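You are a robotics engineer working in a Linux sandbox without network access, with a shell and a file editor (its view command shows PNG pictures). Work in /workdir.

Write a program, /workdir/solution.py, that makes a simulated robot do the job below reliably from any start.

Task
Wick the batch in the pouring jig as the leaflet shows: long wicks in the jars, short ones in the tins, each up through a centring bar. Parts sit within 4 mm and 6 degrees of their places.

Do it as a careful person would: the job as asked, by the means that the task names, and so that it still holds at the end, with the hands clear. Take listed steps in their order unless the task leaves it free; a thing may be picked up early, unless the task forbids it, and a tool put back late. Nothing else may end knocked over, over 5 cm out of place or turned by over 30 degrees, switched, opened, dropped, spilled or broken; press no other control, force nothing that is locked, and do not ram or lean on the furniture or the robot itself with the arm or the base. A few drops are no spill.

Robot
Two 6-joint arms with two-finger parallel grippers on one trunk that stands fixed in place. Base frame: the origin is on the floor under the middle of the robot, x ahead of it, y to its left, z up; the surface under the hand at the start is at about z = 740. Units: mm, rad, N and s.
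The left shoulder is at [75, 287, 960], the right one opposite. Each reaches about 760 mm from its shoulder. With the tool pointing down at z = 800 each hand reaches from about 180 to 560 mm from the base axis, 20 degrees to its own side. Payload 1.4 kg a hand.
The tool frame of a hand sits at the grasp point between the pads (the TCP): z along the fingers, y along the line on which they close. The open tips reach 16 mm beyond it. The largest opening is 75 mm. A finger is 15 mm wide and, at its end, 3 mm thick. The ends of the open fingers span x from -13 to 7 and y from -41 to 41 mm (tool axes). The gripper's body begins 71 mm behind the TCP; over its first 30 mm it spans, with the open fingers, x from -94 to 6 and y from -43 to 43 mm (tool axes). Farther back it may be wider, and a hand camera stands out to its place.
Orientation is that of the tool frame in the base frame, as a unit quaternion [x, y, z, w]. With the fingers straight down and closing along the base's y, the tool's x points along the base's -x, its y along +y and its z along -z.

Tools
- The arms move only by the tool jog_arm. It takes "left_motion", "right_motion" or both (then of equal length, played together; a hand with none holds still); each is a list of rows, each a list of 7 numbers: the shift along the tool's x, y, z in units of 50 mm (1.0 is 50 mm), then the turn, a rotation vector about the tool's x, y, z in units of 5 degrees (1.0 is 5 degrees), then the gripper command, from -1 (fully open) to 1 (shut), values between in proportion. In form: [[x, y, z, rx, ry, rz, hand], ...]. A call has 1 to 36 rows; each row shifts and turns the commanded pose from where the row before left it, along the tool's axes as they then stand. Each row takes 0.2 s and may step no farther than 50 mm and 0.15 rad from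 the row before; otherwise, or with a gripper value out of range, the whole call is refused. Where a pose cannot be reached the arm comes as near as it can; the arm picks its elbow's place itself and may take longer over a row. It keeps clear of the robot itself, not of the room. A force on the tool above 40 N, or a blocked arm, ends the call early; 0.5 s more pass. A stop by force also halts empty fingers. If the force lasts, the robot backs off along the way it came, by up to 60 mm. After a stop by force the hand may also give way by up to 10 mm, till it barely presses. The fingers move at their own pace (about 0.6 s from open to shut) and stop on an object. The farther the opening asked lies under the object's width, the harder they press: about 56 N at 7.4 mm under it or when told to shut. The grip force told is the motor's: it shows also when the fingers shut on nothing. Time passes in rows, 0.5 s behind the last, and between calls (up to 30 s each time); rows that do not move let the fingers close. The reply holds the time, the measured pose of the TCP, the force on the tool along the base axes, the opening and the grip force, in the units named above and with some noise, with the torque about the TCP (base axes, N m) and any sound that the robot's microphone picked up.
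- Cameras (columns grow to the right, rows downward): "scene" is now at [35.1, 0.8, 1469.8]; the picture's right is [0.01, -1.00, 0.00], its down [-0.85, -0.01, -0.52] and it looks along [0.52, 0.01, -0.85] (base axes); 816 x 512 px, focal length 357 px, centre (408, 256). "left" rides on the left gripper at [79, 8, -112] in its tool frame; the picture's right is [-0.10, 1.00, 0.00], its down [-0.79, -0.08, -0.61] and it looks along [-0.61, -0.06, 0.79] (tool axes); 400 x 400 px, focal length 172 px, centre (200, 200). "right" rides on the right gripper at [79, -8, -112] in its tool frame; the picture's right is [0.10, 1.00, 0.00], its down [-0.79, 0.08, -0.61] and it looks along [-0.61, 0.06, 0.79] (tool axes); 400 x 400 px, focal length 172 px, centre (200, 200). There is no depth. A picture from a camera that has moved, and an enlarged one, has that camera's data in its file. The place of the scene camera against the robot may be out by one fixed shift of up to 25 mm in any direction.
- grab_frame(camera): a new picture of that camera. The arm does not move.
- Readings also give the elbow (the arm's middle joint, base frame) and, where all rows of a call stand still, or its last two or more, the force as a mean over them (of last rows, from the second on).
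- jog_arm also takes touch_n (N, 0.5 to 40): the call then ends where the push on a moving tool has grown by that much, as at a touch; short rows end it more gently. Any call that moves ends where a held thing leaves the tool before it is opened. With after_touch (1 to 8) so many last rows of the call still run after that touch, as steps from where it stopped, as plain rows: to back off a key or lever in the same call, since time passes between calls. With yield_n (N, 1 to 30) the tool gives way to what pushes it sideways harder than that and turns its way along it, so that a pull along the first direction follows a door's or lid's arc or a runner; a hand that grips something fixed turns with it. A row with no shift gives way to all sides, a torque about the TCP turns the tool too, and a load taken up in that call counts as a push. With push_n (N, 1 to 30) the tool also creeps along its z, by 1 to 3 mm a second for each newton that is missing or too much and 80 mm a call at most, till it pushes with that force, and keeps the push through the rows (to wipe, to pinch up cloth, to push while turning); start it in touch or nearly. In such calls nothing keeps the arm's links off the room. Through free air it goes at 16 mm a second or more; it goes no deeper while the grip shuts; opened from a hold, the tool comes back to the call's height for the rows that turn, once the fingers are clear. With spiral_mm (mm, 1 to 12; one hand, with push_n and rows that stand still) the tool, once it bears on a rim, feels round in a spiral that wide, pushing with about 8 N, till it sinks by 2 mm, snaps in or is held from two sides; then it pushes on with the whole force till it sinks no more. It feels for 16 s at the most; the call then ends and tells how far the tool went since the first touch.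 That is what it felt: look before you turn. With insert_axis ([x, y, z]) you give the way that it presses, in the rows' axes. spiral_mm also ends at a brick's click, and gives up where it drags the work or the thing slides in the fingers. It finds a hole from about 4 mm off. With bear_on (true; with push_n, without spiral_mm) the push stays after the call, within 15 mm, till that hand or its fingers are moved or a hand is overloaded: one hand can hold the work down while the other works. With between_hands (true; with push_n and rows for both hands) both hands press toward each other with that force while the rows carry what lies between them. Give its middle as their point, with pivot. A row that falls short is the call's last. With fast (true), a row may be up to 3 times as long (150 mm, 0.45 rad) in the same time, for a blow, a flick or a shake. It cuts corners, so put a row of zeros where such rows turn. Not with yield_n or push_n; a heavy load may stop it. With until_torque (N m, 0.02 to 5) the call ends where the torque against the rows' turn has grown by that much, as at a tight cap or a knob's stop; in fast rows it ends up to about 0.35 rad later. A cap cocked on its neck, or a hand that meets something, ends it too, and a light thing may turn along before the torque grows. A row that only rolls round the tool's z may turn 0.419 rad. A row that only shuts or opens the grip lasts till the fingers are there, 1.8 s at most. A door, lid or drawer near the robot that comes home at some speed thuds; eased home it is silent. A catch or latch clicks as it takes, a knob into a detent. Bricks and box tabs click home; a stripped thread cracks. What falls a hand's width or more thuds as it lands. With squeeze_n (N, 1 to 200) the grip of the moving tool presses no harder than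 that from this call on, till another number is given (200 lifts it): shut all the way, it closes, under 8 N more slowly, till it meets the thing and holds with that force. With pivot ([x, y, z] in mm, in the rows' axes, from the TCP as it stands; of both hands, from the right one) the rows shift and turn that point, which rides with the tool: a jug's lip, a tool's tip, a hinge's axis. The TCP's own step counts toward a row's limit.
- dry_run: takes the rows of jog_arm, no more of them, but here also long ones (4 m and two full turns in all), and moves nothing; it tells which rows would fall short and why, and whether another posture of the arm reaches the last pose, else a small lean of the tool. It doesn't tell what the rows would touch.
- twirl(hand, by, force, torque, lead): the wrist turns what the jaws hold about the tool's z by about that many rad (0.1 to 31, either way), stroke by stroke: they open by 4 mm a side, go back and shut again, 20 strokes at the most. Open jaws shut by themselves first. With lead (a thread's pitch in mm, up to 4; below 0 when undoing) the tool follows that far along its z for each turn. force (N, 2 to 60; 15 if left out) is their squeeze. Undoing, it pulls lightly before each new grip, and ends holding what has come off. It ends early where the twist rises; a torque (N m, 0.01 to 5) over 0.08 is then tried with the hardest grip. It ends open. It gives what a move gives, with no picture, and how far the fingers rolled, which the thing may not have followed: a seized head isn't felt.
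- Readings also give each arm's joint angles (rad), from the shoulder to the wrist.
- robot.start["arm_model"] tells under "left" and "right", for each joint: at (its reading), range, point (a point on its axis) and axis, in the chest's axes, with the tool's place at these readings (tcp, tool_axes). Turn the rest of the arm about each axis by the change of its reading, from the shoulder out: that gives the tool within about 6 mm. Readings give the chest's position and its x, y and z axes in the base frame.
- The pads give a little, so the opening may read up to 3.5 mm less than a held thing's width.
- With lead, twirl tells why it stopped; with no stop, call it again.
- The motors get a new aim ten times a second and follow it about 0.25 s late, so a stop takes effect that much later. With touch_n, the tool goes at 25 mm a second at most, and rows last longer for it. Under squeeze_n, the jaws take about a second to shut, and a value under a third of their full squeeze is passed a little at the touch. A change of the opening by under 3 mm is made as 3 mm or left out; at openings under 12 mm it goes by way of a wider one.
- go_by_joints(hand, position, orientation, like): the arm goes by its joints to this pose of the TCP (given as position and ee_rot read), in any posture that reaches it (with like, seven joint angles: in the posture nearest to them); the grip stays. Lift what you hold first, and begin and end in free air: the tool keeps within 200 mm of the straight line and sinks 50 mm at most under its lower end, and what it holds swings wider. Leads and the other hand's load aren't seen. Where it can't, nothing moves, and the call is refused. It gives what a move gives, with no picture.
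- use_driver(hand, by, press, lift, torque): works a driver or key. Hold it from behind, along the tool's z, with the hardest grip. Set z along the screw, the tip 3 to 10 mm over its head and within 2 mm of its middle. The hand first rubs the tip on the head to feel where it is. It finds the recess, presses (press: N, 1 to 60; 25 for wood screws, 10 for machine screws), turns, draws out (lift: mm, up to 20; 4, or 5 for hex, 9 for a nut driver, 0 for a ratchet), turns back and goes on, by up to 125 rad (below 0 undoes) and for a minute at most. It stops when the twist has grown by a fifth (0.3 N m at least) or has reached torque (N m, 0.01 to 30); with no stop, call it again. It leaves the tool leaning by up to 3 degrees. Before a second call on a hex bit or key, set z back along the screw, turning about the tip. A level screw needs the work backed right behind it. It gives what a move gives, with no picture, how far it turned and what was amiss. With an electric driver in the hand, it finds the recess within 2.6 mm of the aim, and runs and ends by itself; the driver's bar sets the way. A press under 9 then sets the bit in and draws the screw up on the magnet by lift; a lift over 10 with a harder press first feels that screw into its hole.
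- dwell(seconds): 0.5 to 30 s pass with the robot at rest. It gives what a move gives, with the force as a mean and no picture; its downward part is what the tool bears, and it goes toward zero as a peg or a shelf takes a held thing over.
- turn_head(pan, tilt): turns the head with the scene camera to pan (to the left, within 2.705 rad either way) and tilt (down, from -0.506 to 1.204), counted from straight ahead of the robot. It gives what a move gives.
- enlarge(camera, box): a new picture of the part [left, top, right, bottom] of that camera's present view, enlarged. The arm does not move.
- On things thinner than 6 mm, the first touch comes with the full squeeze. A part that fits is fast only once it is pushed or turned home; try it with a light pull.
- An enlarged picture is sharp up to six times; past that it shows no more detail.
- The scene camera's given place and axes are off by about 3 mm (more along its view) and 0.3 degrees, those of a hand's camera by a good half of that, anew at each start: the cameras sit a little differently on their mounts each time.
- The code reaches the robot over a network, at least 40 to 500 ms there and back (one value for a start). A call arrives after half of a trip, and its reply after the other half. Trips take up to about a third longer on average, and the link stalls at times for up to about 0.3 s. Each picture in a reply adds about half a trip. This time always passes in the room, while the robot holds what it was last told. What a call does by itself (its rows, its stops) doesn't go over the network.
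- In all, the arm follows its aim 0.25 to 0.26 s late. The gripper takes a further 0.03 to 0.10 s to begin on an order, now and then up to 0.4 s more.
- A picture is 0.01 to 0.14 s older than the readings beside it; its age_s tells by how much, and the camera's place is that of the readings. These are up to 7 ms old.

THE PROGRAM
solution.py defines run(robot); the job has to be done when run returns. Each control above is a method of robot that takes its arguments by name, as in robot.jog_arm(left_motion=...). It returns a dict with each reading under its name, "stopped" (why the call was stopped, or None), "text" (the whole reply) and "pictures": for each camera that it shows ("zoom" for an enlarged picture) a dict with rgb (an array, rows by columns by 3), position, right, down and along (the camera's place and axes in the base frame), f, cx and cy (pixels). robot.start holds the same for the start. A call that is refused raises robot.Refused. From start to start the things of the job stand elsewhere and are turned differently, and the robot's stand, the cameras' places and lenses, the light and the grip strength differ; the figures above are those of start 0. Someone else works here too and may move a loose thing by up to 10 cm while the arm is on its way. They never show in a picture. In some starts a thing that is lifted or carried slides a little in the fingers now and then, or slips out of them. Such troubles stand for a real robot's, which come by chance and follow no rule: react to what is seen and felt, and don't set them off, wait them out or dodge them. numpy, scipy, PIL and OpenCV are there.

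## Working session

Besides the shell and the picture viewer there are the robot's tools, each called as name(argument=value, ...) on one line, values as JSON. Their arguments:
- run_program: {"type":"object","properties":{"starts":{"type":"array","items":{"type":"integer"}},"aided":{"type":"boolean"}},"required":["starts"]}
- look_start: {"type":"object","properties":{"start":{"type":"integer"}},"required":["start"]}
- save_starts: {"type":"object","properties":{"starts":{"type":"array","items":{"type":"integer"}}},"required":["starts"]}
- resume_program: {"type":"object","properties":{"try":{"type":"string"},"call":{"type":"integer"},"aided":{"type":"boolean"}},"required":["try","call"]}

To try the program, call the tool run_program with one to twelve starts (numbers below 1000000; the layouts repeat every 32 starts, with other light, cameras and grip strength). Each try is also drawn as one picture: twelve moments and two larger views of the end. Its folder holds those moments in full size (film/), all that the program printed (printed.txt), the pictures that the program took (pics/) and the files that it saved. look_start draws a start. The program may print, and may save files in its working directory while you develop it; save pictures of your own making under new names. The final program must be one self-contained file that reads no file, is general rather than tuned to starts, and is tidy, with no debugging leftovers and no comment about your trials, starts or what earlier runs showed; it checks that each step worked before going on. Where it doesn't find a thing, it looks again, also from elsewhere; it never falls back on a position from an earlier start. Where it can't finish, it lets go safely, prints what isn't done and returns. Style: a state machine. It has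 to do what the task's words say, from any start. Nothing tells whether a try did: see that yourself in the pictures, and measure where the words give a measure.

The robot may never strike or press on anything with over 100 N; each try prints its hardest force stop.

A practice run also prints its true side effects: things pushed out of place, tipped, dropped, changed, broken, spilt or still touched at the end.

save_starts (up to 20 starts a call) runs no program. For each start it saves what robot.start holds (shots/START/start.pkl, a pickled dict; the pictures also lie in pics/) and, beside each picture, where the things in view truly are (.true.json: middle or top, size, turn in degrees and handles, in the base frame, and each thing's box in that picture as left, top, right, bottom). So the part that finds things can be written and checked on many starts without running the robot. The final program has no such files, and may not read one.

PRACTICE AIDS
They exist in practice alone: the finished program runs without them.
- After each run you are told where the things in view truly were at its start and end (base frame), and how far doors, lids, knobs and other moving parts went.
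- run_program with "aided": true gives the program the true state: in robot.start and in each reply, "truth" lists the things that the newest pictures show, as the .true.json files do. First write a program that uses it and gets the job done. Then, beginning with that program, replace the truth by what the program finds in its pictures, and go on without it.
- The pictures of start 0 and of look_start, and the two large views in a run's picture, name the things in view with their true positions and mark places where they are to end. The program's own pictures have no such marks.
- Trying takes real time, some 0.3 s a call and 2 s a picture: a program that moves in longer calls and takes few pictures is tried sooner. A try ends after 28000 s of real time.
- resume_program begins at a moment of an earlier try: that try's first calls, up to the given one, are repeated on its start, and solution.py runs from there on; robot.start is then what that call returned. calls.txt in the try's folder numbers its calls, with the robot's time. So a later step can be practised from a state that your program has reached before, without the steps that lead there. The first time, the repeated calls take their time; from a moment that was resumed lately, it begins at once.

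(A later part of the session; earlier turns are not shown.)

```bash
cd /workdir && sed -n 305,325p src/60_job.py; cat src/30_find.py
```

```text
        """Bring the part to rest at this height over its place, with a look shortly before."""
        return (self.lower(rise + 3.5, 8, 10, at) and self.watch_load(self.target)
                and self.arm.settle(self.put_now(rise, at), self.hold[:3, 3], across, 1.8))

    # When a step fails

    def setback(self, reason):
        """Start again from a look at the whole table; a part in hand is dealt with first."""
        if self.hold is not None and self.gripping() and self.tries < len(THREAD_AIMS) + 3:
            return self.try_again(reason)
        self.setbacks += 1
        state = State.SURVEY
        if self.hold is not None:
            reason = reason if self.gripping() else f'the {self.part.kind} has left the fingers'
            if np.hypot(*((self.arm.pose @ self.hold)[:2, 3] - self.target.position[:2])) < 60:
                state = State.CHECK
            self.let_go(self.take.opening)
        print('Setback:', reason)
        return state if self.setbacks < MOST_SETBACKS else State.FINISH

    def miss(self, reason):
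# --------------------------------------------------------------------------------------
# Finding things anywhere on the table
# --------------------------------------------------------------------------------------

AREA_LOW, AREA_HIGH = np.array([120.0, -680.0]), np.array([900.0, 680.0])
CLOTH_TONE = np.array([4.56, 4.81, 5.02])


def warmth(tone):
    return tone[..., 0] - tone[..., 2]


def colour_cast(view):
    """How far the camera's colours are off, judged by the blue cloth on the table."""
    points = grid(np.arange(250, 650, 5), np.arange(-450, 450, 5), [TABLE])
    tone = view.sample(view.project(points[view.shows(points)]))
    by_warmth = tone[np.argsort(warmth(tone))]
    return np.median(by_warmth[len(tone) // 20:len(tone) // 3], 0) - CLOTH_TONE


def is_yellow(tone):
    return (tone @ [0.5, 0.5, -1.0] > 0.44) & (tone[..., 0] - tone[..., 1] < 0.29)


def is_amber(tone):
    return (warmth(tone) > 0.25) & (tone[..., 0] - tone[..., 1] < 0.6)


def is_table(tone):
    return warmth(tone) < -0.25


def plan_view(view, height, mm, yaw=0.0):
    """The view as from straight above, true to scale at this height over the table."""
    axes = view.pose[:3, :3]
    plane = turn('z', yaw) @ np.c_[[0, mm, 0], [mm, 0, 0], np.r_[AREA_LOW, TABLE + height]] - np.outer(view.eye, UP)
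    lens = np.array([[view.f, 0, view.centre[0] - 0.5], [0, view.f, view.centre[1] - 0.5], [0, 0, 1]])
    size = tuple(((AREA_HIGH - AREA_LOW) / mm).astype(int)[::-1])
    return cv2.warpPerspective(view.tone, lens @ axes.T @ plane, size, flags=cv2.INTER_LINEAR | cv2.WARP_INVERSE_MAP)


def kernel_grid(reach, mm):
    steps = np.arange(-int(reach / mm), int(reach / mm) + 1) * mm
    return np.meshgrid(steps, steps, indexing='ij')


def peaks(response, least, apart):
    """The separate peaks, as (row, column), the highest first."""
    top = cv2.dilate(response, np.ones((apart, apart), np.uint8))
    cells = np.argwhere((response == top) & (response > least))
    return cells[np.argsort(-response[tuple(cells.T)])]


def oblongs(mask, half, yaws, mm, least):
    """Places and turns at which an oblong of this size fills the mask."""
    x, y = kernel_grid(np.hypot(*half) + 10, mm)
    best, turns = np.zeros(mask.shape, np.float32), np.zeros(mask.shape)
    for yaw in yaws:
        c, s = np.cos(yaw), np.sin(yaw)
        outside = np.maximum(np.abs(c * x + s * y) - half[0], np.abs(c * y - s * x) - half[1])
        inner, border = outside < 0, (outside > 3) & (outside < 9)
        response = cv2.filter2D(mask.astype(np.float32), -1, inner / inner.sum() - 0.5 * border / border.sum())
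        turns[response > best] = yaw
        best = np.maximum(best, response)
    return [(AREA_LOW + cell * mm, turns[tuple(cell)]) for cell in peaks(best, least, int(24 / mm))]


def circles(view, height, radius, most):
    """Places of level circles at this height over the table."""
    flat = cv2.GaussianBlur(plan_view(view, height, 1.0), (0, 0), 0.8)
    gx, gy = cv2.Sobel(flat, -1, 0, 1) / 8, cv2.Sobel(flat, -1, 1, 0) / 8
    xx, yy, xy = (gx * gx).sum(2), (gy * gy).sum(2), (gx * gy).sum(2)
    size = np.sqrt(xx + yy) + 1e-6
    weight = 1 / (size * (size + 0.03))
    x, y = kernel_grid(radius + 3, 1.0)
    band = np.exp(-0.5 * (np.hypot(x, y) - radius) ** 2)
    double = 2 * np.arctan2(y, x)
    response = (cv2.filter2D(weight * (xx - yy), -1, band * np.cos(double) / band.sum())
                + cv2.filter2D(weight * 2 * xy, -1, band * np.sin(double) / band.sum()))
    places = AREA_LOW + peaks(response, 0.12, 9)
    return places[view.sharp(np.insert(places, 2, TABLE + height, axis=1))][:most]


def wick_places(view):
    """The clearest circles of a wick's foot, and then those fainter ones that have a stem over them."""
    places = circles(view, 1.0, DISC_RADIUS, 1500)
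    stems = [line(foot + 14 * UP, foot + 66 * UP, 8, np.cross(UP, unit(view.eye - foot)), RIDGE)
             for foot in np.insert(places[70:], 2, TABLE, axis=1)]
    if not stems:
        return places
    strength = np.median(Probe(view, np.vstack(stems)).seek(2.0)[1].reshape(-1, 8), 1)
    return np.vstack([places[:70], places[70:][np.argsort(-strength)[:50]]])


def guess_jig(view):
    """Roughly where the jig is, by its wood and its shape; None if nothing is like it."""
    flat = plan_view(view, HEIGHT[JIG], 3.0)
    wood = (warmth(flat) > 0.2) & ~is_yellow(flat)
    for xy, yaw in oblongs(wood, HALF[JIG], np.radians(np.arange(-90, 90, 2)), 3.0, 0.4):
        return standing(JIG, xy, yaw)
    return None


def find_jig(view):
    """The jig in a head view. Its known size also sets the view's camera right."""
    jig, given = guess_jig(view), view.pose
    if jig is None:
        return None
    rises = np.arange(-30, 31, 3)[:, None] * unit(jig.top - view.eye)
    catch(view, jig, [], np.vstack([level_steps(jig, 9) + np.r_[rise, 0, 0, 0] for rise in rises]), blur=2.0)
    view.pose = shifted(given, (TABLE - jig.position[2]) * UP)
    jig.pose[2, 3] = TABLE
    fit(view, {jig: on_table(jig, 20)}, doubt=spread(0, 0, 10, 0.25, 0.25, 0.25), reaches=(5, 3, 2, 1.5, 1.2, 1.2))
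    return jig if match(view, jig)[0] > 0.5 else None


def plate_shift(view, fix):
    """How far ahead of its true place a head view, set right by this fix, has the edge of the robot's plate."""
    shifts = np.arange(-36.0, 37.0)
    points = carry(inverse(fix), grid(PLATE_EDGE + shifts, np.arange(-400, 401, 8), [PLATE_TOP]))
    profile = np.median(view.sample(view.project(points)).reshape(len(shifts), -1, 3), 1)
    change = np.linalg.norm(profile[4:] - profile[:-4], axis=1)
    first = np.argmax(change > 0.4 * change.max())
    return shifts[2 + first + change[first:first + 6].argmax()]


def footprint(thing):
    """What the thing covers of the table: the pose and half sizes of an oblong, and a margin round it."""
    if thing.toppled:
        return frame(thing.middle, turn('z', thing.bearing)), (HEIGHT[thing.kind] / 2, GIRTH[thing.kind]), 0.0
    return thing.pose, HALF.get(thing.kind, (0, 0)), FOOT.get(thing.kind, 0.0)


def footprint_gap(one, other):
    """Roughly how far apart two things stand (below 0 where they would overlap)."""
    (pose, half, margin), (other_pose, other_half, other_margin) = footprint(one), footprint(other)
    points = grid(*(np.linspace(-size, size, int(size / 3) + 1) for size in half), [0])
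    beyond = np.abs(carry(inverse(other_pose) @ pose, points)[:, :2]) - other_half
    return (np.hypot(*np.maximum(beyond, 0).T) + np.minimum(beyond.max(1), 0)).min() - margin - other_margin


def has_room(thing, others, least=-3):
    return all(footprint_gap(thing, other) > least for other in others)


def stem_share(view, wick, others, low, high, slack=1.0):
    """The share of the stem between these heights that the view shows; None if it is hidden."""
    across = np.cross(UP, unit(view.eye - wick.position))
    marks = line(carry(wick.pose, low * UP), carry(wick.pose, high * UP), 16, across, RIDGE)
    marks = marks[view.shows(marks[:, :3], [other for other in others if other is not wick])]
    if len(marks) < 5:
        return None
    offset, strength = Probe(view, marks).seek(slack + 1.5)
    return float(np.mean((np.abs(offset) < slack) & (strength > FAINT)))


def stem_end(view, wick, others):
    """How far beyond its believed tip the wick's stem is seen to end; None if no end shows."""
    top, across = HEIGHT[wick.kind], np.cross(UP, unit(view.eye - wick.position))
    marks = line(carry(wick.pose, (top - 24) * UP), carry(wick.pose, (top + 24) * UP), 96, across, RIDGE)
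    offset, strength = Probe(view, marks).seek(1.5)
    stem = strength * (np.abs(offset) < 1.0)
    shown = view.shows(marks[:, :3], [other for other in others if other is not wick])
    stem = np.where(shown, stem / (stem + 0.1), np.nan)
    runs = np.lib.stride_tricks.sliding_window_view(stem, 12).mean(1)
    drops = np.nan_to_num(runs[:-12] - runs[12:])
    end = drops.argmax() + 12
    rounding = STEM_RADIUS * (1 / np.linalg.norm(np.cross(unit(wick.top - view.eye), wick.pose[:3, 2])) - 1)
    return end / 2 - 24 - rounding if drops.max() > 0.35 and np.nanmean(stem[end:]) < 0.25 else None


def find_tip(view, wick, others):
    """Fit a wick that stands in a vessel anew, and lean it till its tip is where the view has it."""
    refit(view, wick, others, spread(1.2, 1.2, 0, 1, 1, 0), spread(1.5, 1.5, 0, 4, 4, 0))
    beyond = stem_end(view, wick, others)
    if beyond is None or abs(beyond) > 8:
        return False
    ray = carry(wick.pose, (HEIGHT[wick.kind] + beyond) * UP) - view.eye
    tip = view.eye + ray * (wick.top[2] - view.eye[2]) / ray[2]
    wick.pose = frame(wick.position, swing(UP, unit(tip - wick.position)))
    return True


def tones(view, thing, others, points):
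    """The colours at those of these points of the thing that are in view."""
    points = carry(thing.pose, points)
    return view.sample(view.project(points[view.shows(points, [o for o in others if o is not thing])]))


def face_points(kind):
    """Points on a bar's top, in a vessel's mouth or on a wick's foot."""
    if kind == BAR:
        return grid(np.linspace(-30, 30, 10), [-5, 5], [HEIGHT[BAR]])
    if kind in VESSELS:
        return np.vstack([compass(12) * radius for radius in (8, 19)]) + HEIGHT[kind] * UP
    return compass(12) * 6.5 + UP


def face_tones(view, thing, others):
    """The colours of the thing's face, or of the flank of a vessel that lies on its side."""
    if not thing.toppled:
        return tones(view, thing, others, face_points(thing.kind))
    flank = compass(12 * (thing.kind in VESSELS)) * 10 + HEIGHT[thing.kind] / 2 * UP
    return tones(view, thing, others, flank)


def right_colour(view, thing, others):
    """Whether the thing is amber, yellow or bare metal, as its kind asks. A bar's colour has to show."""
    tone = face_tones(view, thing, others)
    right = (is_yellow(tone) if thing.kind == BAR else is_amber(tone) if thing.kind == JAR else
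             np.abs(warmth(tone)) < 0.35)
    return thing.kind != BAR if len(right) < 4 else right.mean() > (0.4 if thing.kind == JAR else 0.6)


def gone(view, thing, others):
    """Whether bare table shows where the thing should be."""
    tone = face_tones(view, thing, others)
    return len(tone) >= 8 and is_table(tone).mean() > 0.6


def on_table_top(view, thing, others):
    """Whether the cloth's colour shows round the thing's foot, or round a jar's the bare grey beside the cloth."""
    radius = {BAR: 24, JAR: 36, TIN: 36}.get(thing.kind, 17)
    points = carry(inverse(thing.pose), np.r_[thing.middle[:2], TABLE] + compass(24) * radius)
    tone = tones(view, thing, others, points)
    bare = is_table(tone) | (thing.kind == JAR) & (np.ptp(tone, axis=1) < 0.2)
    return len(tone) > 0 and bare.mean() > (0.5 if thing.kind in WICKS else 0.25)


def sighting(view, thing, others):
    """How sure (0 to 1) the view makes it that the thing is there; None if it is hidden."""
    share, count = match(view, thing, others)
    if count < (40 if thing.kind in VESSELS else 20):
        return None
    if thing.kind in WICKS:
        stem = stem_share(view, thing, others, 14, HEIGHT[thing.kind] - 4)
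        if stem is None and thing.toppled:
            return None
        share = min(share, 1.0 if stem is None else stem)
    return 0.0 if gone(view, thing, others) else share


def sighted(view, thing, others):
    return (sighting(view, thing, others) or 0.0) > (0.7 if thing.kind in WICKS else 0.55)


def pin_down(views, part, others, reach, count):
    """Fit a part to several views at once, within about so many mm and degrees. Gives the share of its edges found."""
    for size in (reach, 1.2):
        sights = [(view, edges(view, part, others)[::1 if part.kind in WICKS else 3]) for view in views]
        covariance = spread(size, size, size / 3, size, size, size * (part.kind not in WICKS))
        part.pose = nudge(part.pose, hunt(sights, part.position, covariance, count))
    return np.mean([match(view, part, others)[0] for view in views])


def borne_out(views, part, others):
    """Whether two views or more, and all but one, show the part. Of a wick in a vessel the stem counts."""
    shares = [stem_share(view, part, others, 12, HEIGHT[part.kind] - 3) if part.kind in WICKS else
              sighting(view, part, others) for view in views]
    return sum((share or 0.0) > 0.6 for share in shares) >= max(len(views) - 1, 2)


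def find_askew(views, seat, others):
    """The part that is meant for this seat, however it leans there; None if the views don't show it."""
    leans = np.radians(range(18, 109, 18) if seat.kind in VESSELS else (12, 24))
    fits = []
    for spin in np.vstack([np.zeros(3), *(angle * compass(10) for angle in leans)]):
        part = Thing(seat.kind, nudge(seat.pose, np.r_[0, 0, 0, spin]))
        if part.kind in VESSELS:
            part.pose = shifted(part.pose, (seat.middle - part.middle) * [1, 1, 0] + 4 * UP)
        if part.kind != BAR:
            part.pose = shifted(part.pose, FOOT[part.kind] * np.sin(lean(part.pose)) * UP)
        fits.append((pin_down(views, part, others, 10 if part.kind in VESSELS else 5, 1000), part))
    part = max(fits, key=lambda entry: entry[0])[1]
    pin_down(views, part, others, 2, 3000)
    return part if borne_out(views, part, others) else None


def foot_shows(view, wick, others):
    """Whether the view has the outline of the wick's foot, without which its place and length are guesses."""
    marks = ring(1.3 * UP, DISC_RADIUS, 32, carry(inverse(wick.pose), view.eye), (-0.95, 2))
    return agreement(view, in_view(view, wick, marks, others)) > 0.75


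def tell_lengths(view, found, known):
    """The found parts with their wicks told apart: by the stem, else by what is still missing."""
    told, unclear = [], []
    for thing in found:
        tall = stem_share(view, thing, known + found, 74, 94) if thing.kind in WICKS else 0.0
        (unclear if tall is None or 0.35 < tall < 0.65 else told).append(thing)
        thing.kind = LONG_WICK if tall and tall > 0.5 else thing.kind
    wanted = [kind for kind in WICKS if sum(thing.kind == kind for thing in known + told) < COUNT[kind]]
    return told + [Thing(wanted[0], thing.pose) for thing in unclear if len(wanted) == 1]


def find_parts(view, known):
    """The parts that stand on the table in this view, apart from the known things."""
    bars = oblongs(is_yellow(plan_view(view, 13, 1.5)), HALF[BAR], np.radians(np.arange(0, 180, 7.5)), 1.5, 0.25)
    rounds = [[standing(JAR, xy) for xy in circles(view, HEIGHT[JAR], VESSEL_RADIUS - 1, 20)]
              + [standing(TIN, xy) for xy in circles(view, HEIGHT[TIN], VESSEL_RADIUS - 0.5, 20)],
              [standing(BAR, xy, yaw) for xy, yaw in bars[:16]],
              [standing(SHORT_WICK, xy) for xy in wick_places(view)]]
    found = []
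    for guesses in rounds:
        rated = []
        for thing in guesses:
            others = known + found
            if (view.sharp(thing.top[None])[0] and has_room(thing, others, -8)
                    and on_table_top(view, thing, others) and right_colour(view, thing, others)):
                catch(view, thing, others, level_steps(thing, 6 if thing.kind == BAR else 3))
                fit(view, {thing: on_table(thing, 4)}, others, reaches=(2, 1.5))
                rated.append((sighting(view, thing, others) or 0.0, thing))
        for _, thing in sorted(rated, key=lambda entry: -entry[0]):
            others = known + found
            if (has_room(thing, others) and sighted(view, thing, others) and right_colour(view, thing, others)
                    and (thing.kind not in WICKS or foot_shows(view, thing, others))):
                found.append(thing)
    return tell_lengths(view, found, known)


def find_toppled(view, kind, known, clutter):
    """The likeliest vessel or wick of this kind that lies on its side, as a list of one or none."""
    mm, pace = (2.0, 10) if kind in VESSELS else (1.0, 3)
    flat = plan_view(view, (FOOT[kind] + GIRTH[kind]) / 2, mm)
    places = oblongs(is_amber(flat) if kind == JAR else ~is_table(flat), (HEIGHT[kind] / 2, GIRTH[kind]),
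                     np.radians(np.arange(0, 180, pace)), mm, 0.6)
    guesses = (lying(kind, xy, yaw + flip) for xy, yaw in places for flip in (0, np.pi)
               if np.hypot(*(clutter[:, :2] - xy).T).min(initial=np.inf) > 15)
    possible = (thing for thing in guesses if view.sharp(thing.middle[None])[0] and has_room(thing, known, -8))
    found = []
    for thing in itertools.islice(possible, 16):
        for size in (8, 3):
            refit(view, thing, known, on_table(thing, size))
        if (sighted(view, thing, known) and right_colour(view, thing, known)
                and (kind in VESSELS or on_table_top(view, thing, known))):
            found.append(thing)
    return sorted(found, key=lambda thing: -sighting(view, thing, known))[:1]


def find_mouth(view, vessel, others):
    """Turn a lying vessel the right way round, by whether the view from along it shows its mouth or its foot."""
    ways = [lying(vessel.kind, vessel.middle, vessel.bearing + flip) for flip in (0, np.pi)]
    away, toward = sorted(ways, key=lambda way: way.pose[:3, 2] @ (view.eye - way.middle))
    others = [other for other in others if other is not vessel]
    if vessel.kind == JAR:
        hollow = agreement(view, in_view(view, toward, jar_lip(), others)) > 0.5
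    else:
        tone = tones(view, toward, others, face_points(TIN))
        hollow = is_table(tone).sum() < len(tone) / 2
    vessel.pose = (toward if hollow else away).pose


def surroundings(view, things, yaw):
    """Points on what else stands about, such as leaflets and other kits, and on the table, turned by yaw."""
    mm = 4.0
    flat = plan_view(view, 0, mm, yaw)
    index = grid(*map(np.arange, flat.shape[:2]))
    cells = np.insert(AREA_LOW + mm * index, 2, TABLE, axis=1) @ turn('z', yaw).T
    covered = np.any([thing.hides(view.eye, cells, hollow=False) for thing in things], 0)
    shown = (view.shows(cells) & ~covered).reshape(flat.shape[:2])
    table = is_table(flat) & shown
    colourful = (cv2.erode(np.uint8(shown), np.ones((5, 5))) > 0) & ~table & (np.ptp(flat, axis=2) > 0.12)
    colourful = cv2.morphologyEx(np.uint8(colourful & (flat.max(2) > 4.2)), cv2.MORPH_OPEN, np.ones((3, 3)))
    pale = np.uint8(shown & (flat.min(2) > np.median(flat[table][:, 2]) + 0.05))
    points, far_edge = [], np.flatnonzero(shown.any(1))[-1] - 3
    for contour in cv2.findContours(pale, cv2.RETR_EXTERNAL, cv2.CHAIN_APPROX_SIMPLE)[0]:
        sheet = cv2.fillConvexPoly(np.zeros_like(pale), cv2.convexHull(contour), 1)
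        if cv2.contourArea(contour) * mm ** 2 > 80 ** 2 and sheet[far_edge:].any():
            colourful[sheet > 0] = 0
            columns = np.flatnonzero(sheet[:far_edge].any(0) & (table.sum(0) > 25))[::2]
            rows = sheet.argmax(0)[columns]
            foot = cells.reshape(flat.shape)[rows, columns][~table[rows + 2, columns]]
            points += [foot + height * turn('z', yaw) @ [0.55, 0, 1] for height in range(0, 200, 12)]
    marked = cells[(colourful.ravel() > 0) & (index % 2 == 0).all(1)]
    rays = (view.eye - marked) / (view.eye[2] - TABLE)
    points += [marked + height * rays for height in (10, 28, 46)]
    cloth = cv2.erode(cv2.morphologyEx(np.uint8(table), cv2.MORPH_CLOSE, np.ones((35, 35))), np.ones((21, 21)))
    return np.vstack(points), cells[(cloth.ravel() > 0) & (index % 4 == 0).all(1)]
```

```bash
cd /workdir && cat src/20_vision.py
```

```text
# --------------------------------------------------------------------------------------
# Pictures, and edge models fitted to them
# --------------------------------------------------------------------------------------

STEP, YELLOW, RIDGE = range(3)
BAR_HUE = np.array([-0.35, 0.9, -0.42])
FAINT = 0.06


class View:
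    """A picture and enlarged parts of it, pasted into one."""

    def __init__(self, pictures):
        pictures = sorted(pictures, key=lambda picture: picture['f'])
        sharpest = pictures[-1]
        axes = np.stack([sharpest[name] for name in ('right', 'down', 'along')], 1)
        self.pose = frame(sharpest['position'], Rotation.from_matrix(axes).as_matrix())
        self.f = sharpest['f']
        boxes = np.array([np.r_[-p['cx'], -p['cy'], np.array(p['rgb'].shape[1::-1]) - (p['cx'], p['cy'])]
                          * self.f / p['f'] for p in pictures])
        self.centre = -boxes[:, :2].min(0)
        size = tuple((boxes[:, 2:].max(0) + self.centre).astype(int))
        rgb = np.zeros((size[1], size[0], 3), np.uint8)
        self.grain = np.zeros(size[::-1], np.float32)
        for picture, box in zip(pictures, boxes + np.tile(self.centre, 2)):
            scale = self.f / picture['f']
            warp = np.c_[scale * np.eye(2), box[:2] + scale / 2 - 0.5]
            cv2.warpAffine(np.ascontiguousarray(picture['rgb'], np.uint8), warp, size, rgb,
                           cv2.INTER_CUBIC, cv2.BORDER_TRANSPARENT)
            left, top, right, bottom = np.round(box + scale * np.array([3, 3, -3, -3])).astype(int)
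            self.grain[top:bottom, left:right] = scale
        self.tone = cv2.GaussianBlur(np.log(rgb.astype(np.float32) + 12), (0, 0), 0.7)
        self.screens = []

    @property
    def eye(self):
        return self.pose[:3, 3]

    def depth(self, points):
        return (points - self.eye) @ self.pose[:3, 2]

    def project(self, points):
        local = (points - self.eye) @ self.pose[:3, :3]
        return self.centre + self.f * local[..., :2] / np.maximum(local[..., 2:], 1.0)

    def sample(self, pixels, image=None):
        image = self.tone if image is None else image
        flat = pixels.reshape(-1, 2)
        padded = np.zeros((len(flat) // 1024 + 1, 1024, 2), np.float32)
        padded.reshape(-1, 2)[:len(flat)] = np.clip(flat - 0.5, -9, 9999)
        found = cv2.remap(image, padded, None, cv2.INTER_LINEAR, borderMode=cv2.BORDER_REPLICATE)
        return found.reshape(-1, *image.shape[2:])[:len(flat)].reshape(*pixels.shape[:-1], *image.shape[2:])

    def sharp(self, points):
        """Which points lie in the most enlarged part of the picture."""
        return (self.depth(points) > 30) & (np.abs(self.sample(self.project(points), self.grain) - 1) < 0.1)

    def screen(self, pose, planes):
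        """Note a convex piece of the robot that stands in the view."""
        self.screens.append((inverse(self.pose) @ pose, planes))

    def shows(self, points, others=()):
        """Which points lie in the picture with neither the robot nor these things before them."""
        seen = (self.depth(points) > 30) & (self.sample(self.project(points), self.grain) > 0.9)
        for pose, planes in self.screens:
            back = inverse(self.pose @ pose)
            seen[seen] = ~blocked(carry(back, self.eye), carry(back, points[seen]), planes)
        for thing in others:
            seen[seen] = ~thing.hides(self.eye, points[seen])
        return seen


def line(start, end, count, outward, style=STEP):
    """Edge marks, one a row: point, direction, outward side, style."""
    start, end = np.array(start, float), np.array(end, float)
    points = start + (np.arange(count)[:, None] + 0.5) / count * (end - start)
    return np.c_[points, np.tile(np.r_[unit(end - start), outward, style], (count, 1))]


def ring(centre, radius, count, eye=None, facing=(-2, 2)):
    """Edge marks on a level circle, where its outward side faces the eye by so much."""
    out = compass(count)
    points = np.array(centre, float) + radius * out
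    marks = np.c_[points, np.cross(UP, out), out, np.full(count, STEP)]
    if eye is None:
        return marks
    toward = (out * unit((eye - points) * [1, 1, 0])).sum(1)
    return marks[(toward > facing[0]) & (toward < facing[1])]


def box_edges(low, high, eye, spacing, style, inset, creases=False):
    """Edge marks on a box's outline, and with creases also between the faces in view."""
    corners, marks = np.array([low, high], float), []
    for along in range(3):
        i, j = (axis for axis in range(3) if axis != along)
        for a, b in itertools.product((0, 1), repeat=2):
            lit = [(eye[axis] - corners[side, axis]) * (2 * side - 1) > 0 for axis, side in ((i, a), (j, b))]
            if sum(lit) == 1 or (creases and all(lit)):
                ends, outward = corners.copy(), np.zeros(3)
                ends[:, i], ends[:, j] = corners[a, i], corners[b, j]
                ends[:, along] += inset, -inset
                outward[i], outward[j] = 2 * a - 1, 2 * b - 1
                count = int((ends[1, along] - ends[0, along]) / spacing)
                if count > 0:
                    marks.append(line(*ends, count, unit(outward), style))
    return np.vstack(marks)


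def jig_edges(eye):
    (x, y), top = HALF[JIG], HEIGHT[JIG]
    marks = [box_edges((0.1 - x, 0.1 - y, 0.8), (x - 0.1, y - 0.1, top), eye, 6, STEP, 9, creases=True)]
    for offset in PITCH * np.arange(-2, 3):
        marks += [ring((0, offset, top + 1.5), POCKET_MOUTH, 36, eye, (0.5, 2)),
                  ring((0, offset, top - 1.5), POCKET_RADIUS, 36, eye, (-2, -0.5)),
                  ring((0, offset, SEAT + 0.5), POCKET_RADIUS, 36, eye, (-2, -0.5))]
    return np.vstack(marks)


def jar_lip():
    return ring(HEIGHT[JAR] * UP, VESSEL_RADIUS - 2.9, 40)


def vessel_edges(kind, eye):
    top, radius = HEIGHT[kind], VESSEL_RADIUS - 0.2
    marks = [ring((top - 0.5) * UP, radius, 60, None if eye[2] > top else eye, (0.1, 2))]
    if kind == JAR and eye[2] > top:
        marks.append(jar_lip())
    away = np.hypot(*eye[:2])
    if away > radius + 5:
        marks.append(ring(1.2 * UP, radius + 0.2, 48, None if eye[2] < 0 else eye, (0.1, 2)))
        for side in (-1, 1):
            out = turn('z', side * np.arccos(radius / away)) @ (eye * [1, 1, 0]) / away
            marks.append(line(radius * out + 3 * UP, radius * out + (top - 3) * UP, int(top / 4), out))
    return np.vstack(marks)


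def wick_edges(kind, eye, pinched):
    """A pinched wick gives along the line of the fingers, so the sides of its foot tell nothing."""
    top, toward = HEIGHT[kind], unit(eye * [1, 1, 0])
    across = np.cross(UP, toward)
    tip = line(top * UP - 0.3 * across, top * UP + 0.3 * across, 3, UP)
    foot = [ring(1.3 * UP, DISC_RADIUS, 96, eye, facing) for facing in ((-0.97, -0.8), (0.85, 2))] if pinched else \
        [ring(1.3 * UP, DISC_RADIUS, 32, eye, (-0.95, 2))]
    return np.vstack([*foot, tip, line(14 * UP, (top - 3) * UP, int(top / 2.5), across, RIDGE)])


def bar_edges(eye):
    (x, y), top = HALF[BAR], HEIGHT[BAR]
    body = box_edges((0.3 - x, -y, LUG + 0.2), (x - 0.3, y, top - 0.3), eye, 2.0, YELLOW, 2.5)
    unclear = (body[:, 2] < top - 1) & (np.abs(body[:, 0]) > 23)
    lugs = ring(0.3 * UP, 33.0, 100, eye, (0.5, 2))
    lugs[:, 9] = YELLOW
    return np.vstack([body[~unclear], lugs[np.abs(lugs[:, 1]) < 8], ring((top - 0.5) * UP, 2.2, 10)])


def finger_edges():
    """The outline of the open fingers, in the tool frame."""
    outer = np.array([[8, 39.8, 5.8], [8, 43.2, -13.2], [8, 44.2, -17.2], [8, 50.7, -32.2]])
    inner = np.array([[-5, 37.5, 13.8], [-10, 37.5, 8.3], [-11, 37.5, 6.8], [-20, 37.5, -4.2]])
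    return np.vstack([line(*(path[k:k + 2] * [1, side, 1]), 10, (0, out * side, 0))
                      for side in (-1, 1) for path, out in ((outer, 1), (inner, -1)) for k in (0, 2)])


def in_view(view, thing, marks, others):
    """Those of these marks of the thing that the view should show, in the base frame."""
    marks[:, :9] = (marks[:, :9].reshape(-1, 3) @ thing.pose[:3, :3].T).reshape(-1, 9)
    marks[:, :3] += thing.position
    return marks[view.shows(marks[:, :3], [other for other in others if other is not thing])]


def edges(view, thing, others=()):
    eye, kind = carry(inverse(thing.pose), view.eye), thing.kind
    marks = (jig_edges(eye) if kind == JIG else bar_edges(eye) if kind == BAR else
             vessel_edges(kind, eye) if kind in VESSELS else
             wick_edges(kind, eye, thing.pinched) if kind in WICKS else finger_edges())
    return in_view(view, thing, marks, others)


class Probe:
    """Edge marks as they lie in a view, with the means to feel for the edges there."""

    def __init__(self, view, marks):
        self.view, self.points, self.style = view, marks[:, :3], marks[:, 9]
        self.pixels = view.project(self.points)
        self.along = unit(view.project(self.points + 0.1 * marks[:, 3:6]) - self.pixels)
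        self.across = self.along[:, ::-1] * [-1, 1]
        outward = view.project(self.points + 0.1 * marks[:, 6:9]) - self.pixels
        self.across *= np.where((self.across * outward).sum(1) < 0, -1, 1)[:, None]
        self.scale = view.f / view.depth(self.points)
        self.grain = np.maximum(view.sample(self.pixels, view.grain), 0.3 * self.scale)

    def strength(self, pixels, blur=0.0):
        """How much each of these pixels (..., marks, 2) looks like its mark's edge."""
        ridge = self.style == RIDGE
        gap = np.maximum(self.grain, blur * self.scale) + ridge * 1.2 * STEM_RADIUS * self.scale
        inner, outer = (self.view.sample(pixels + side * gap[:, None] * self.across) for side in (-1, 1))
        found = np.linalg.norm(inner - outer, axis=-1)
        yellow = self.style == YELLOW
        found[..., yellow] = np.maximum((inner - outer)[..., yellow, :] @ BAR_HUE, 0)
        if ridge.any():
            spread = (0.6 * STEM_RADIUS * self.scale[:, None] * self.across)[ridge]
            middle = sum(self.view.sample(pixels[..., ridge, :] + side * spread) for side in (-1, 0, 1)) / 3
            both = ((middle - inner[..., ridge, :]) * (middle - outer[..., ridge, :])).sum(-1)
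            found[..., ridge] = np.sqrt(np.maximum(both, 0))
        return found

    def seek(self, reach):
        """How far (mm) across each mark the likeliest edge within reach lies, and its strength."""
        reach = np.maximum(reach * self.scale, 2.0 * self.grain)
        share = np.linspace(-1, 1, 25)
        pixels = self.pixels + (share[:, None] * reach)[..., None] * self.across
        found = sum(self.strength(pixels + side * self.grain[:, None] * self.along) for side in (-1, 0, 1)) / 3
        peak = (found[1:-1] >= found[:-2]) & (found[1:-1] > found[2:])
        best = (found[1:-1] * peak * np.exp(-share[1:-1, None] ** 2)).argmax(0)
        column = np.arange(len(best))
        before, at, after = (found[best + k, column] for k in range(3))
        fine = np.clip(0.5 * (before - after) / np.minimum(before - 2 * at + after, -1e-6), -0.5, 0.5)
        return (share[best + 1] + fine / 12) * reach / self.scale, at * peak[best, column]

    def sway(self, about):
        """How far (mm) each mark moves across itself for a small step of its body about a point."""
        axes = self.view.pose[:3, :3]
        slant = (self.across * (self.pixels - self.view.centre)).sum(1) / self.view.f
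        push = self.across @ axes[:, :2].T - slant[:, None] * axes[:, 2]
        return np.c_[push, np.cross(self.points - about, push)]

    def score(self, steps, about, blur):
        """How well the marks lie on edges after each of these steps of their body."""
        spins = Rotation.from_rotvec(steps[:, 3:]).as_matrix()
        scores = []
        for part in np.array_split(np.arange(len(steps)), len(steps) // 500 + 1):
            points = (self.points - about) @ spins[part].transpose(0, 2, 1) + about + steps[part, None, :3]
            found = self.strength(self.view.project(points), blur)
            scores.append((found / (found + 0.25)).mean(1))
        return np.concatenate(scores)


def agreement(view, marks):
    """The share of these marks that lie on edges."""
    if len(marks) < 8:
        return 0.0
    probe = Probe(view, marks)
    offset, strength = probe.seek(2.0)
    near = np.abs(offset) < 0.5 + 0.5 * probe.grain / probe.scale
    return float(np.mean(near & (strength > FAINT)))


def match(view, thing, others=()):
    """The share of the thing's edges that are where they should be, and how many are in view."""
    marks = edges(view, thing, others)
    return agreement(view, marks), len(marks)


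def fit(view, beliefs, others=(), doubt=None, about=None, taken=(0,) * 6, hunches=None, reaches=(3, 2, 1.5, 1.2)):
    """Move things, and with a doubt the camera too, till their edges lie on those in the view.

    beliefs maps each thing to the covariance of a step of it; doubt is that of the camera's
    step about a point, of which some may be taken already. hunches has steps of things to
    begin from. Gives the camera's whole step and what doubt is left of it.
    """
    things = list(beliefs)
    about = view.eye.copy() if about is None else about
    pivot, starts = frame(about), [thing.pose for thing in things]
    mount = inverse(nudge(pivot, taken)) @ view.pose
    prior = np.zeros((len(things) * 6 + 6,) * 2)
    for k, covariance in enumerate([np.zeros((6, 6)) if doubt is None else doubt, *beliefs.values()]):
        prior[6 * k:6 * k + 6, 6 * k:6 * k + 6] = np.linalg.inv(covariance + 1e-10 * np.eye(6))
    steps, normal = np.hstack([taken, *((hunches or {}).get(thing, np.zeros(6)) for thing in things)]), prior
    for k, thing in enumerate(things, 1):
        thing.pose = nudge(thing.pose, steps[6 * k:6 * k + 6])
    for reach in reaches:
        slopes, gaps, noises = [np.zeros((0, len(prior)))], [[]], [[]]
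        for k, thing in enumerate(things, 1):
            marks = edges(view, thing, others)
            if len(marks) < 8:
                continue
            probe = Probe(view, marks)
            offset, strength = probe.seek(reach)
            slope = np.zeros((len(marks), len(prior)))
            slope[:, :6], slope[:, 6 * k:6 * k + 6] = -probe.sway(about), probe.sway(thing.position)
            found = strength > FAINT
            slopes.append(slope[found])
            gaps.append((offset + slope @ steps)[found])
            noises.append((0.25 + 0.3 * probe.grain / probe.scale)[found])
        slope, gap, noise = np.vstack(slopes), np.concatenate(gaps), np.concatenate(noises)
        for slack in (reach, reach / 2, reach / 4):
            weight = 0.15 / noise ** 2 / (1 + ((gap - slope @ steps) / np.maximum(noise, slack)) ** 2)
            normal = prior + slope.T @ (weight[:, None] * slope)
            steps = np.linalg.solve(normal, slope.T @ (weight * gap))
        view.pose = nudge(pivot, steps[:6]) @ mount
        for k, thing in enumerate(things, 1):
            thing.pose = nudge(starts[k - 1], steps[6 * k:6 * k + 6])
    return steps[:6], np.linalg.inv(normal)[:6, :6]


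def spread(*sizes):
    """The covariance of a step with these standard deviations, in mm and in degrees."""
    return np.diag(np.r_[sizes[:3], np.radians(sizes[3:])] ** 2)


def on_table(thing, size):
    """The covariance of a thing that rests on the table somewhere near its believed place."""
    return spread(size, size, 0, 0, 0, 2 * size if thing.kind in HALF or thing.toppled else 0)


def catch(view, thing, others, steps, blur=1.5):
    """Move the thing by the one of these steps that lays its edges best."""
    marks = edges(view, thing, others)
    if len(marks) >= 8:
        scores = Probe(view, marks).score(steps, thing.position, blur)
        thing.pose = nudge(thing.pose, steps[scores.argmax()])


def hunt(sights, about, covariance, count):
    """The step of a body, from among those the covariance allows, that best lays its marks in these views."""
    best, random = np.zeros(6), np.random.default_rng(0)
    probes = [Probe(view, marks) for view, marks in sights if len(marks) >= 8]
    if not probes:
        return best
    sway = np.vstack([probe.sway(about) for probe in probes])
    for _ in range(8):
        width = np.sqrt(np.mean(((sway @ covariance) * sway).sum(1)))
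        steps = best + random.multivariate_normal(np.zeros(6), covariance, count, check_valid='ignore')
        steps[0] = best
        scores = sum(probe.score(steps, about, np.clip(width / 3, 0.5, 5)) for probe in probes)
        leaders = steps[np.argsort(-scores)[:count // 50]]
        best, covariance = leaders[0], 0.15 * covariance + 0.15 * np.cov(leaders.T)
        if width < 2:
            break
    return best


def refit(view, thing, others, *covariances):
    """Fit a thing within the first of these covariances that no other clearly beats. Gives its index."""
    start, matches, poses = thing.pose, [], []
    for covariance in covariances:
        thing.pose = start
        hunch = hunt([(view, edges(view, thing, others))], thing.position, covariance, 600)
        fit(view, {thing: covariance}, others, hunches={thing: hunch}, reaches=(2, 1.5, 1.2, 1.2))
        matches.append(match(view, thing, others))
        poses.append(thing.pose)
    best, count = max(matches)
    chosen = next(k for k, (share, _) in enumerate(matches) if best < 0.6 or share >= best - max(0.15, 9 / count))
    thing.pose = poses[chosen]
    return chosen


def level_steps(thing, reach):
    shifts, yaws = np.arange(-reach, reach + 0.1, 1.5), [-8, -4, 0, 4, 8] if thing.kind == BAR or thing.toppled else [0]
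    return grid(shifts, shifts, [0], [0], [0], np.radians(yaws))
```

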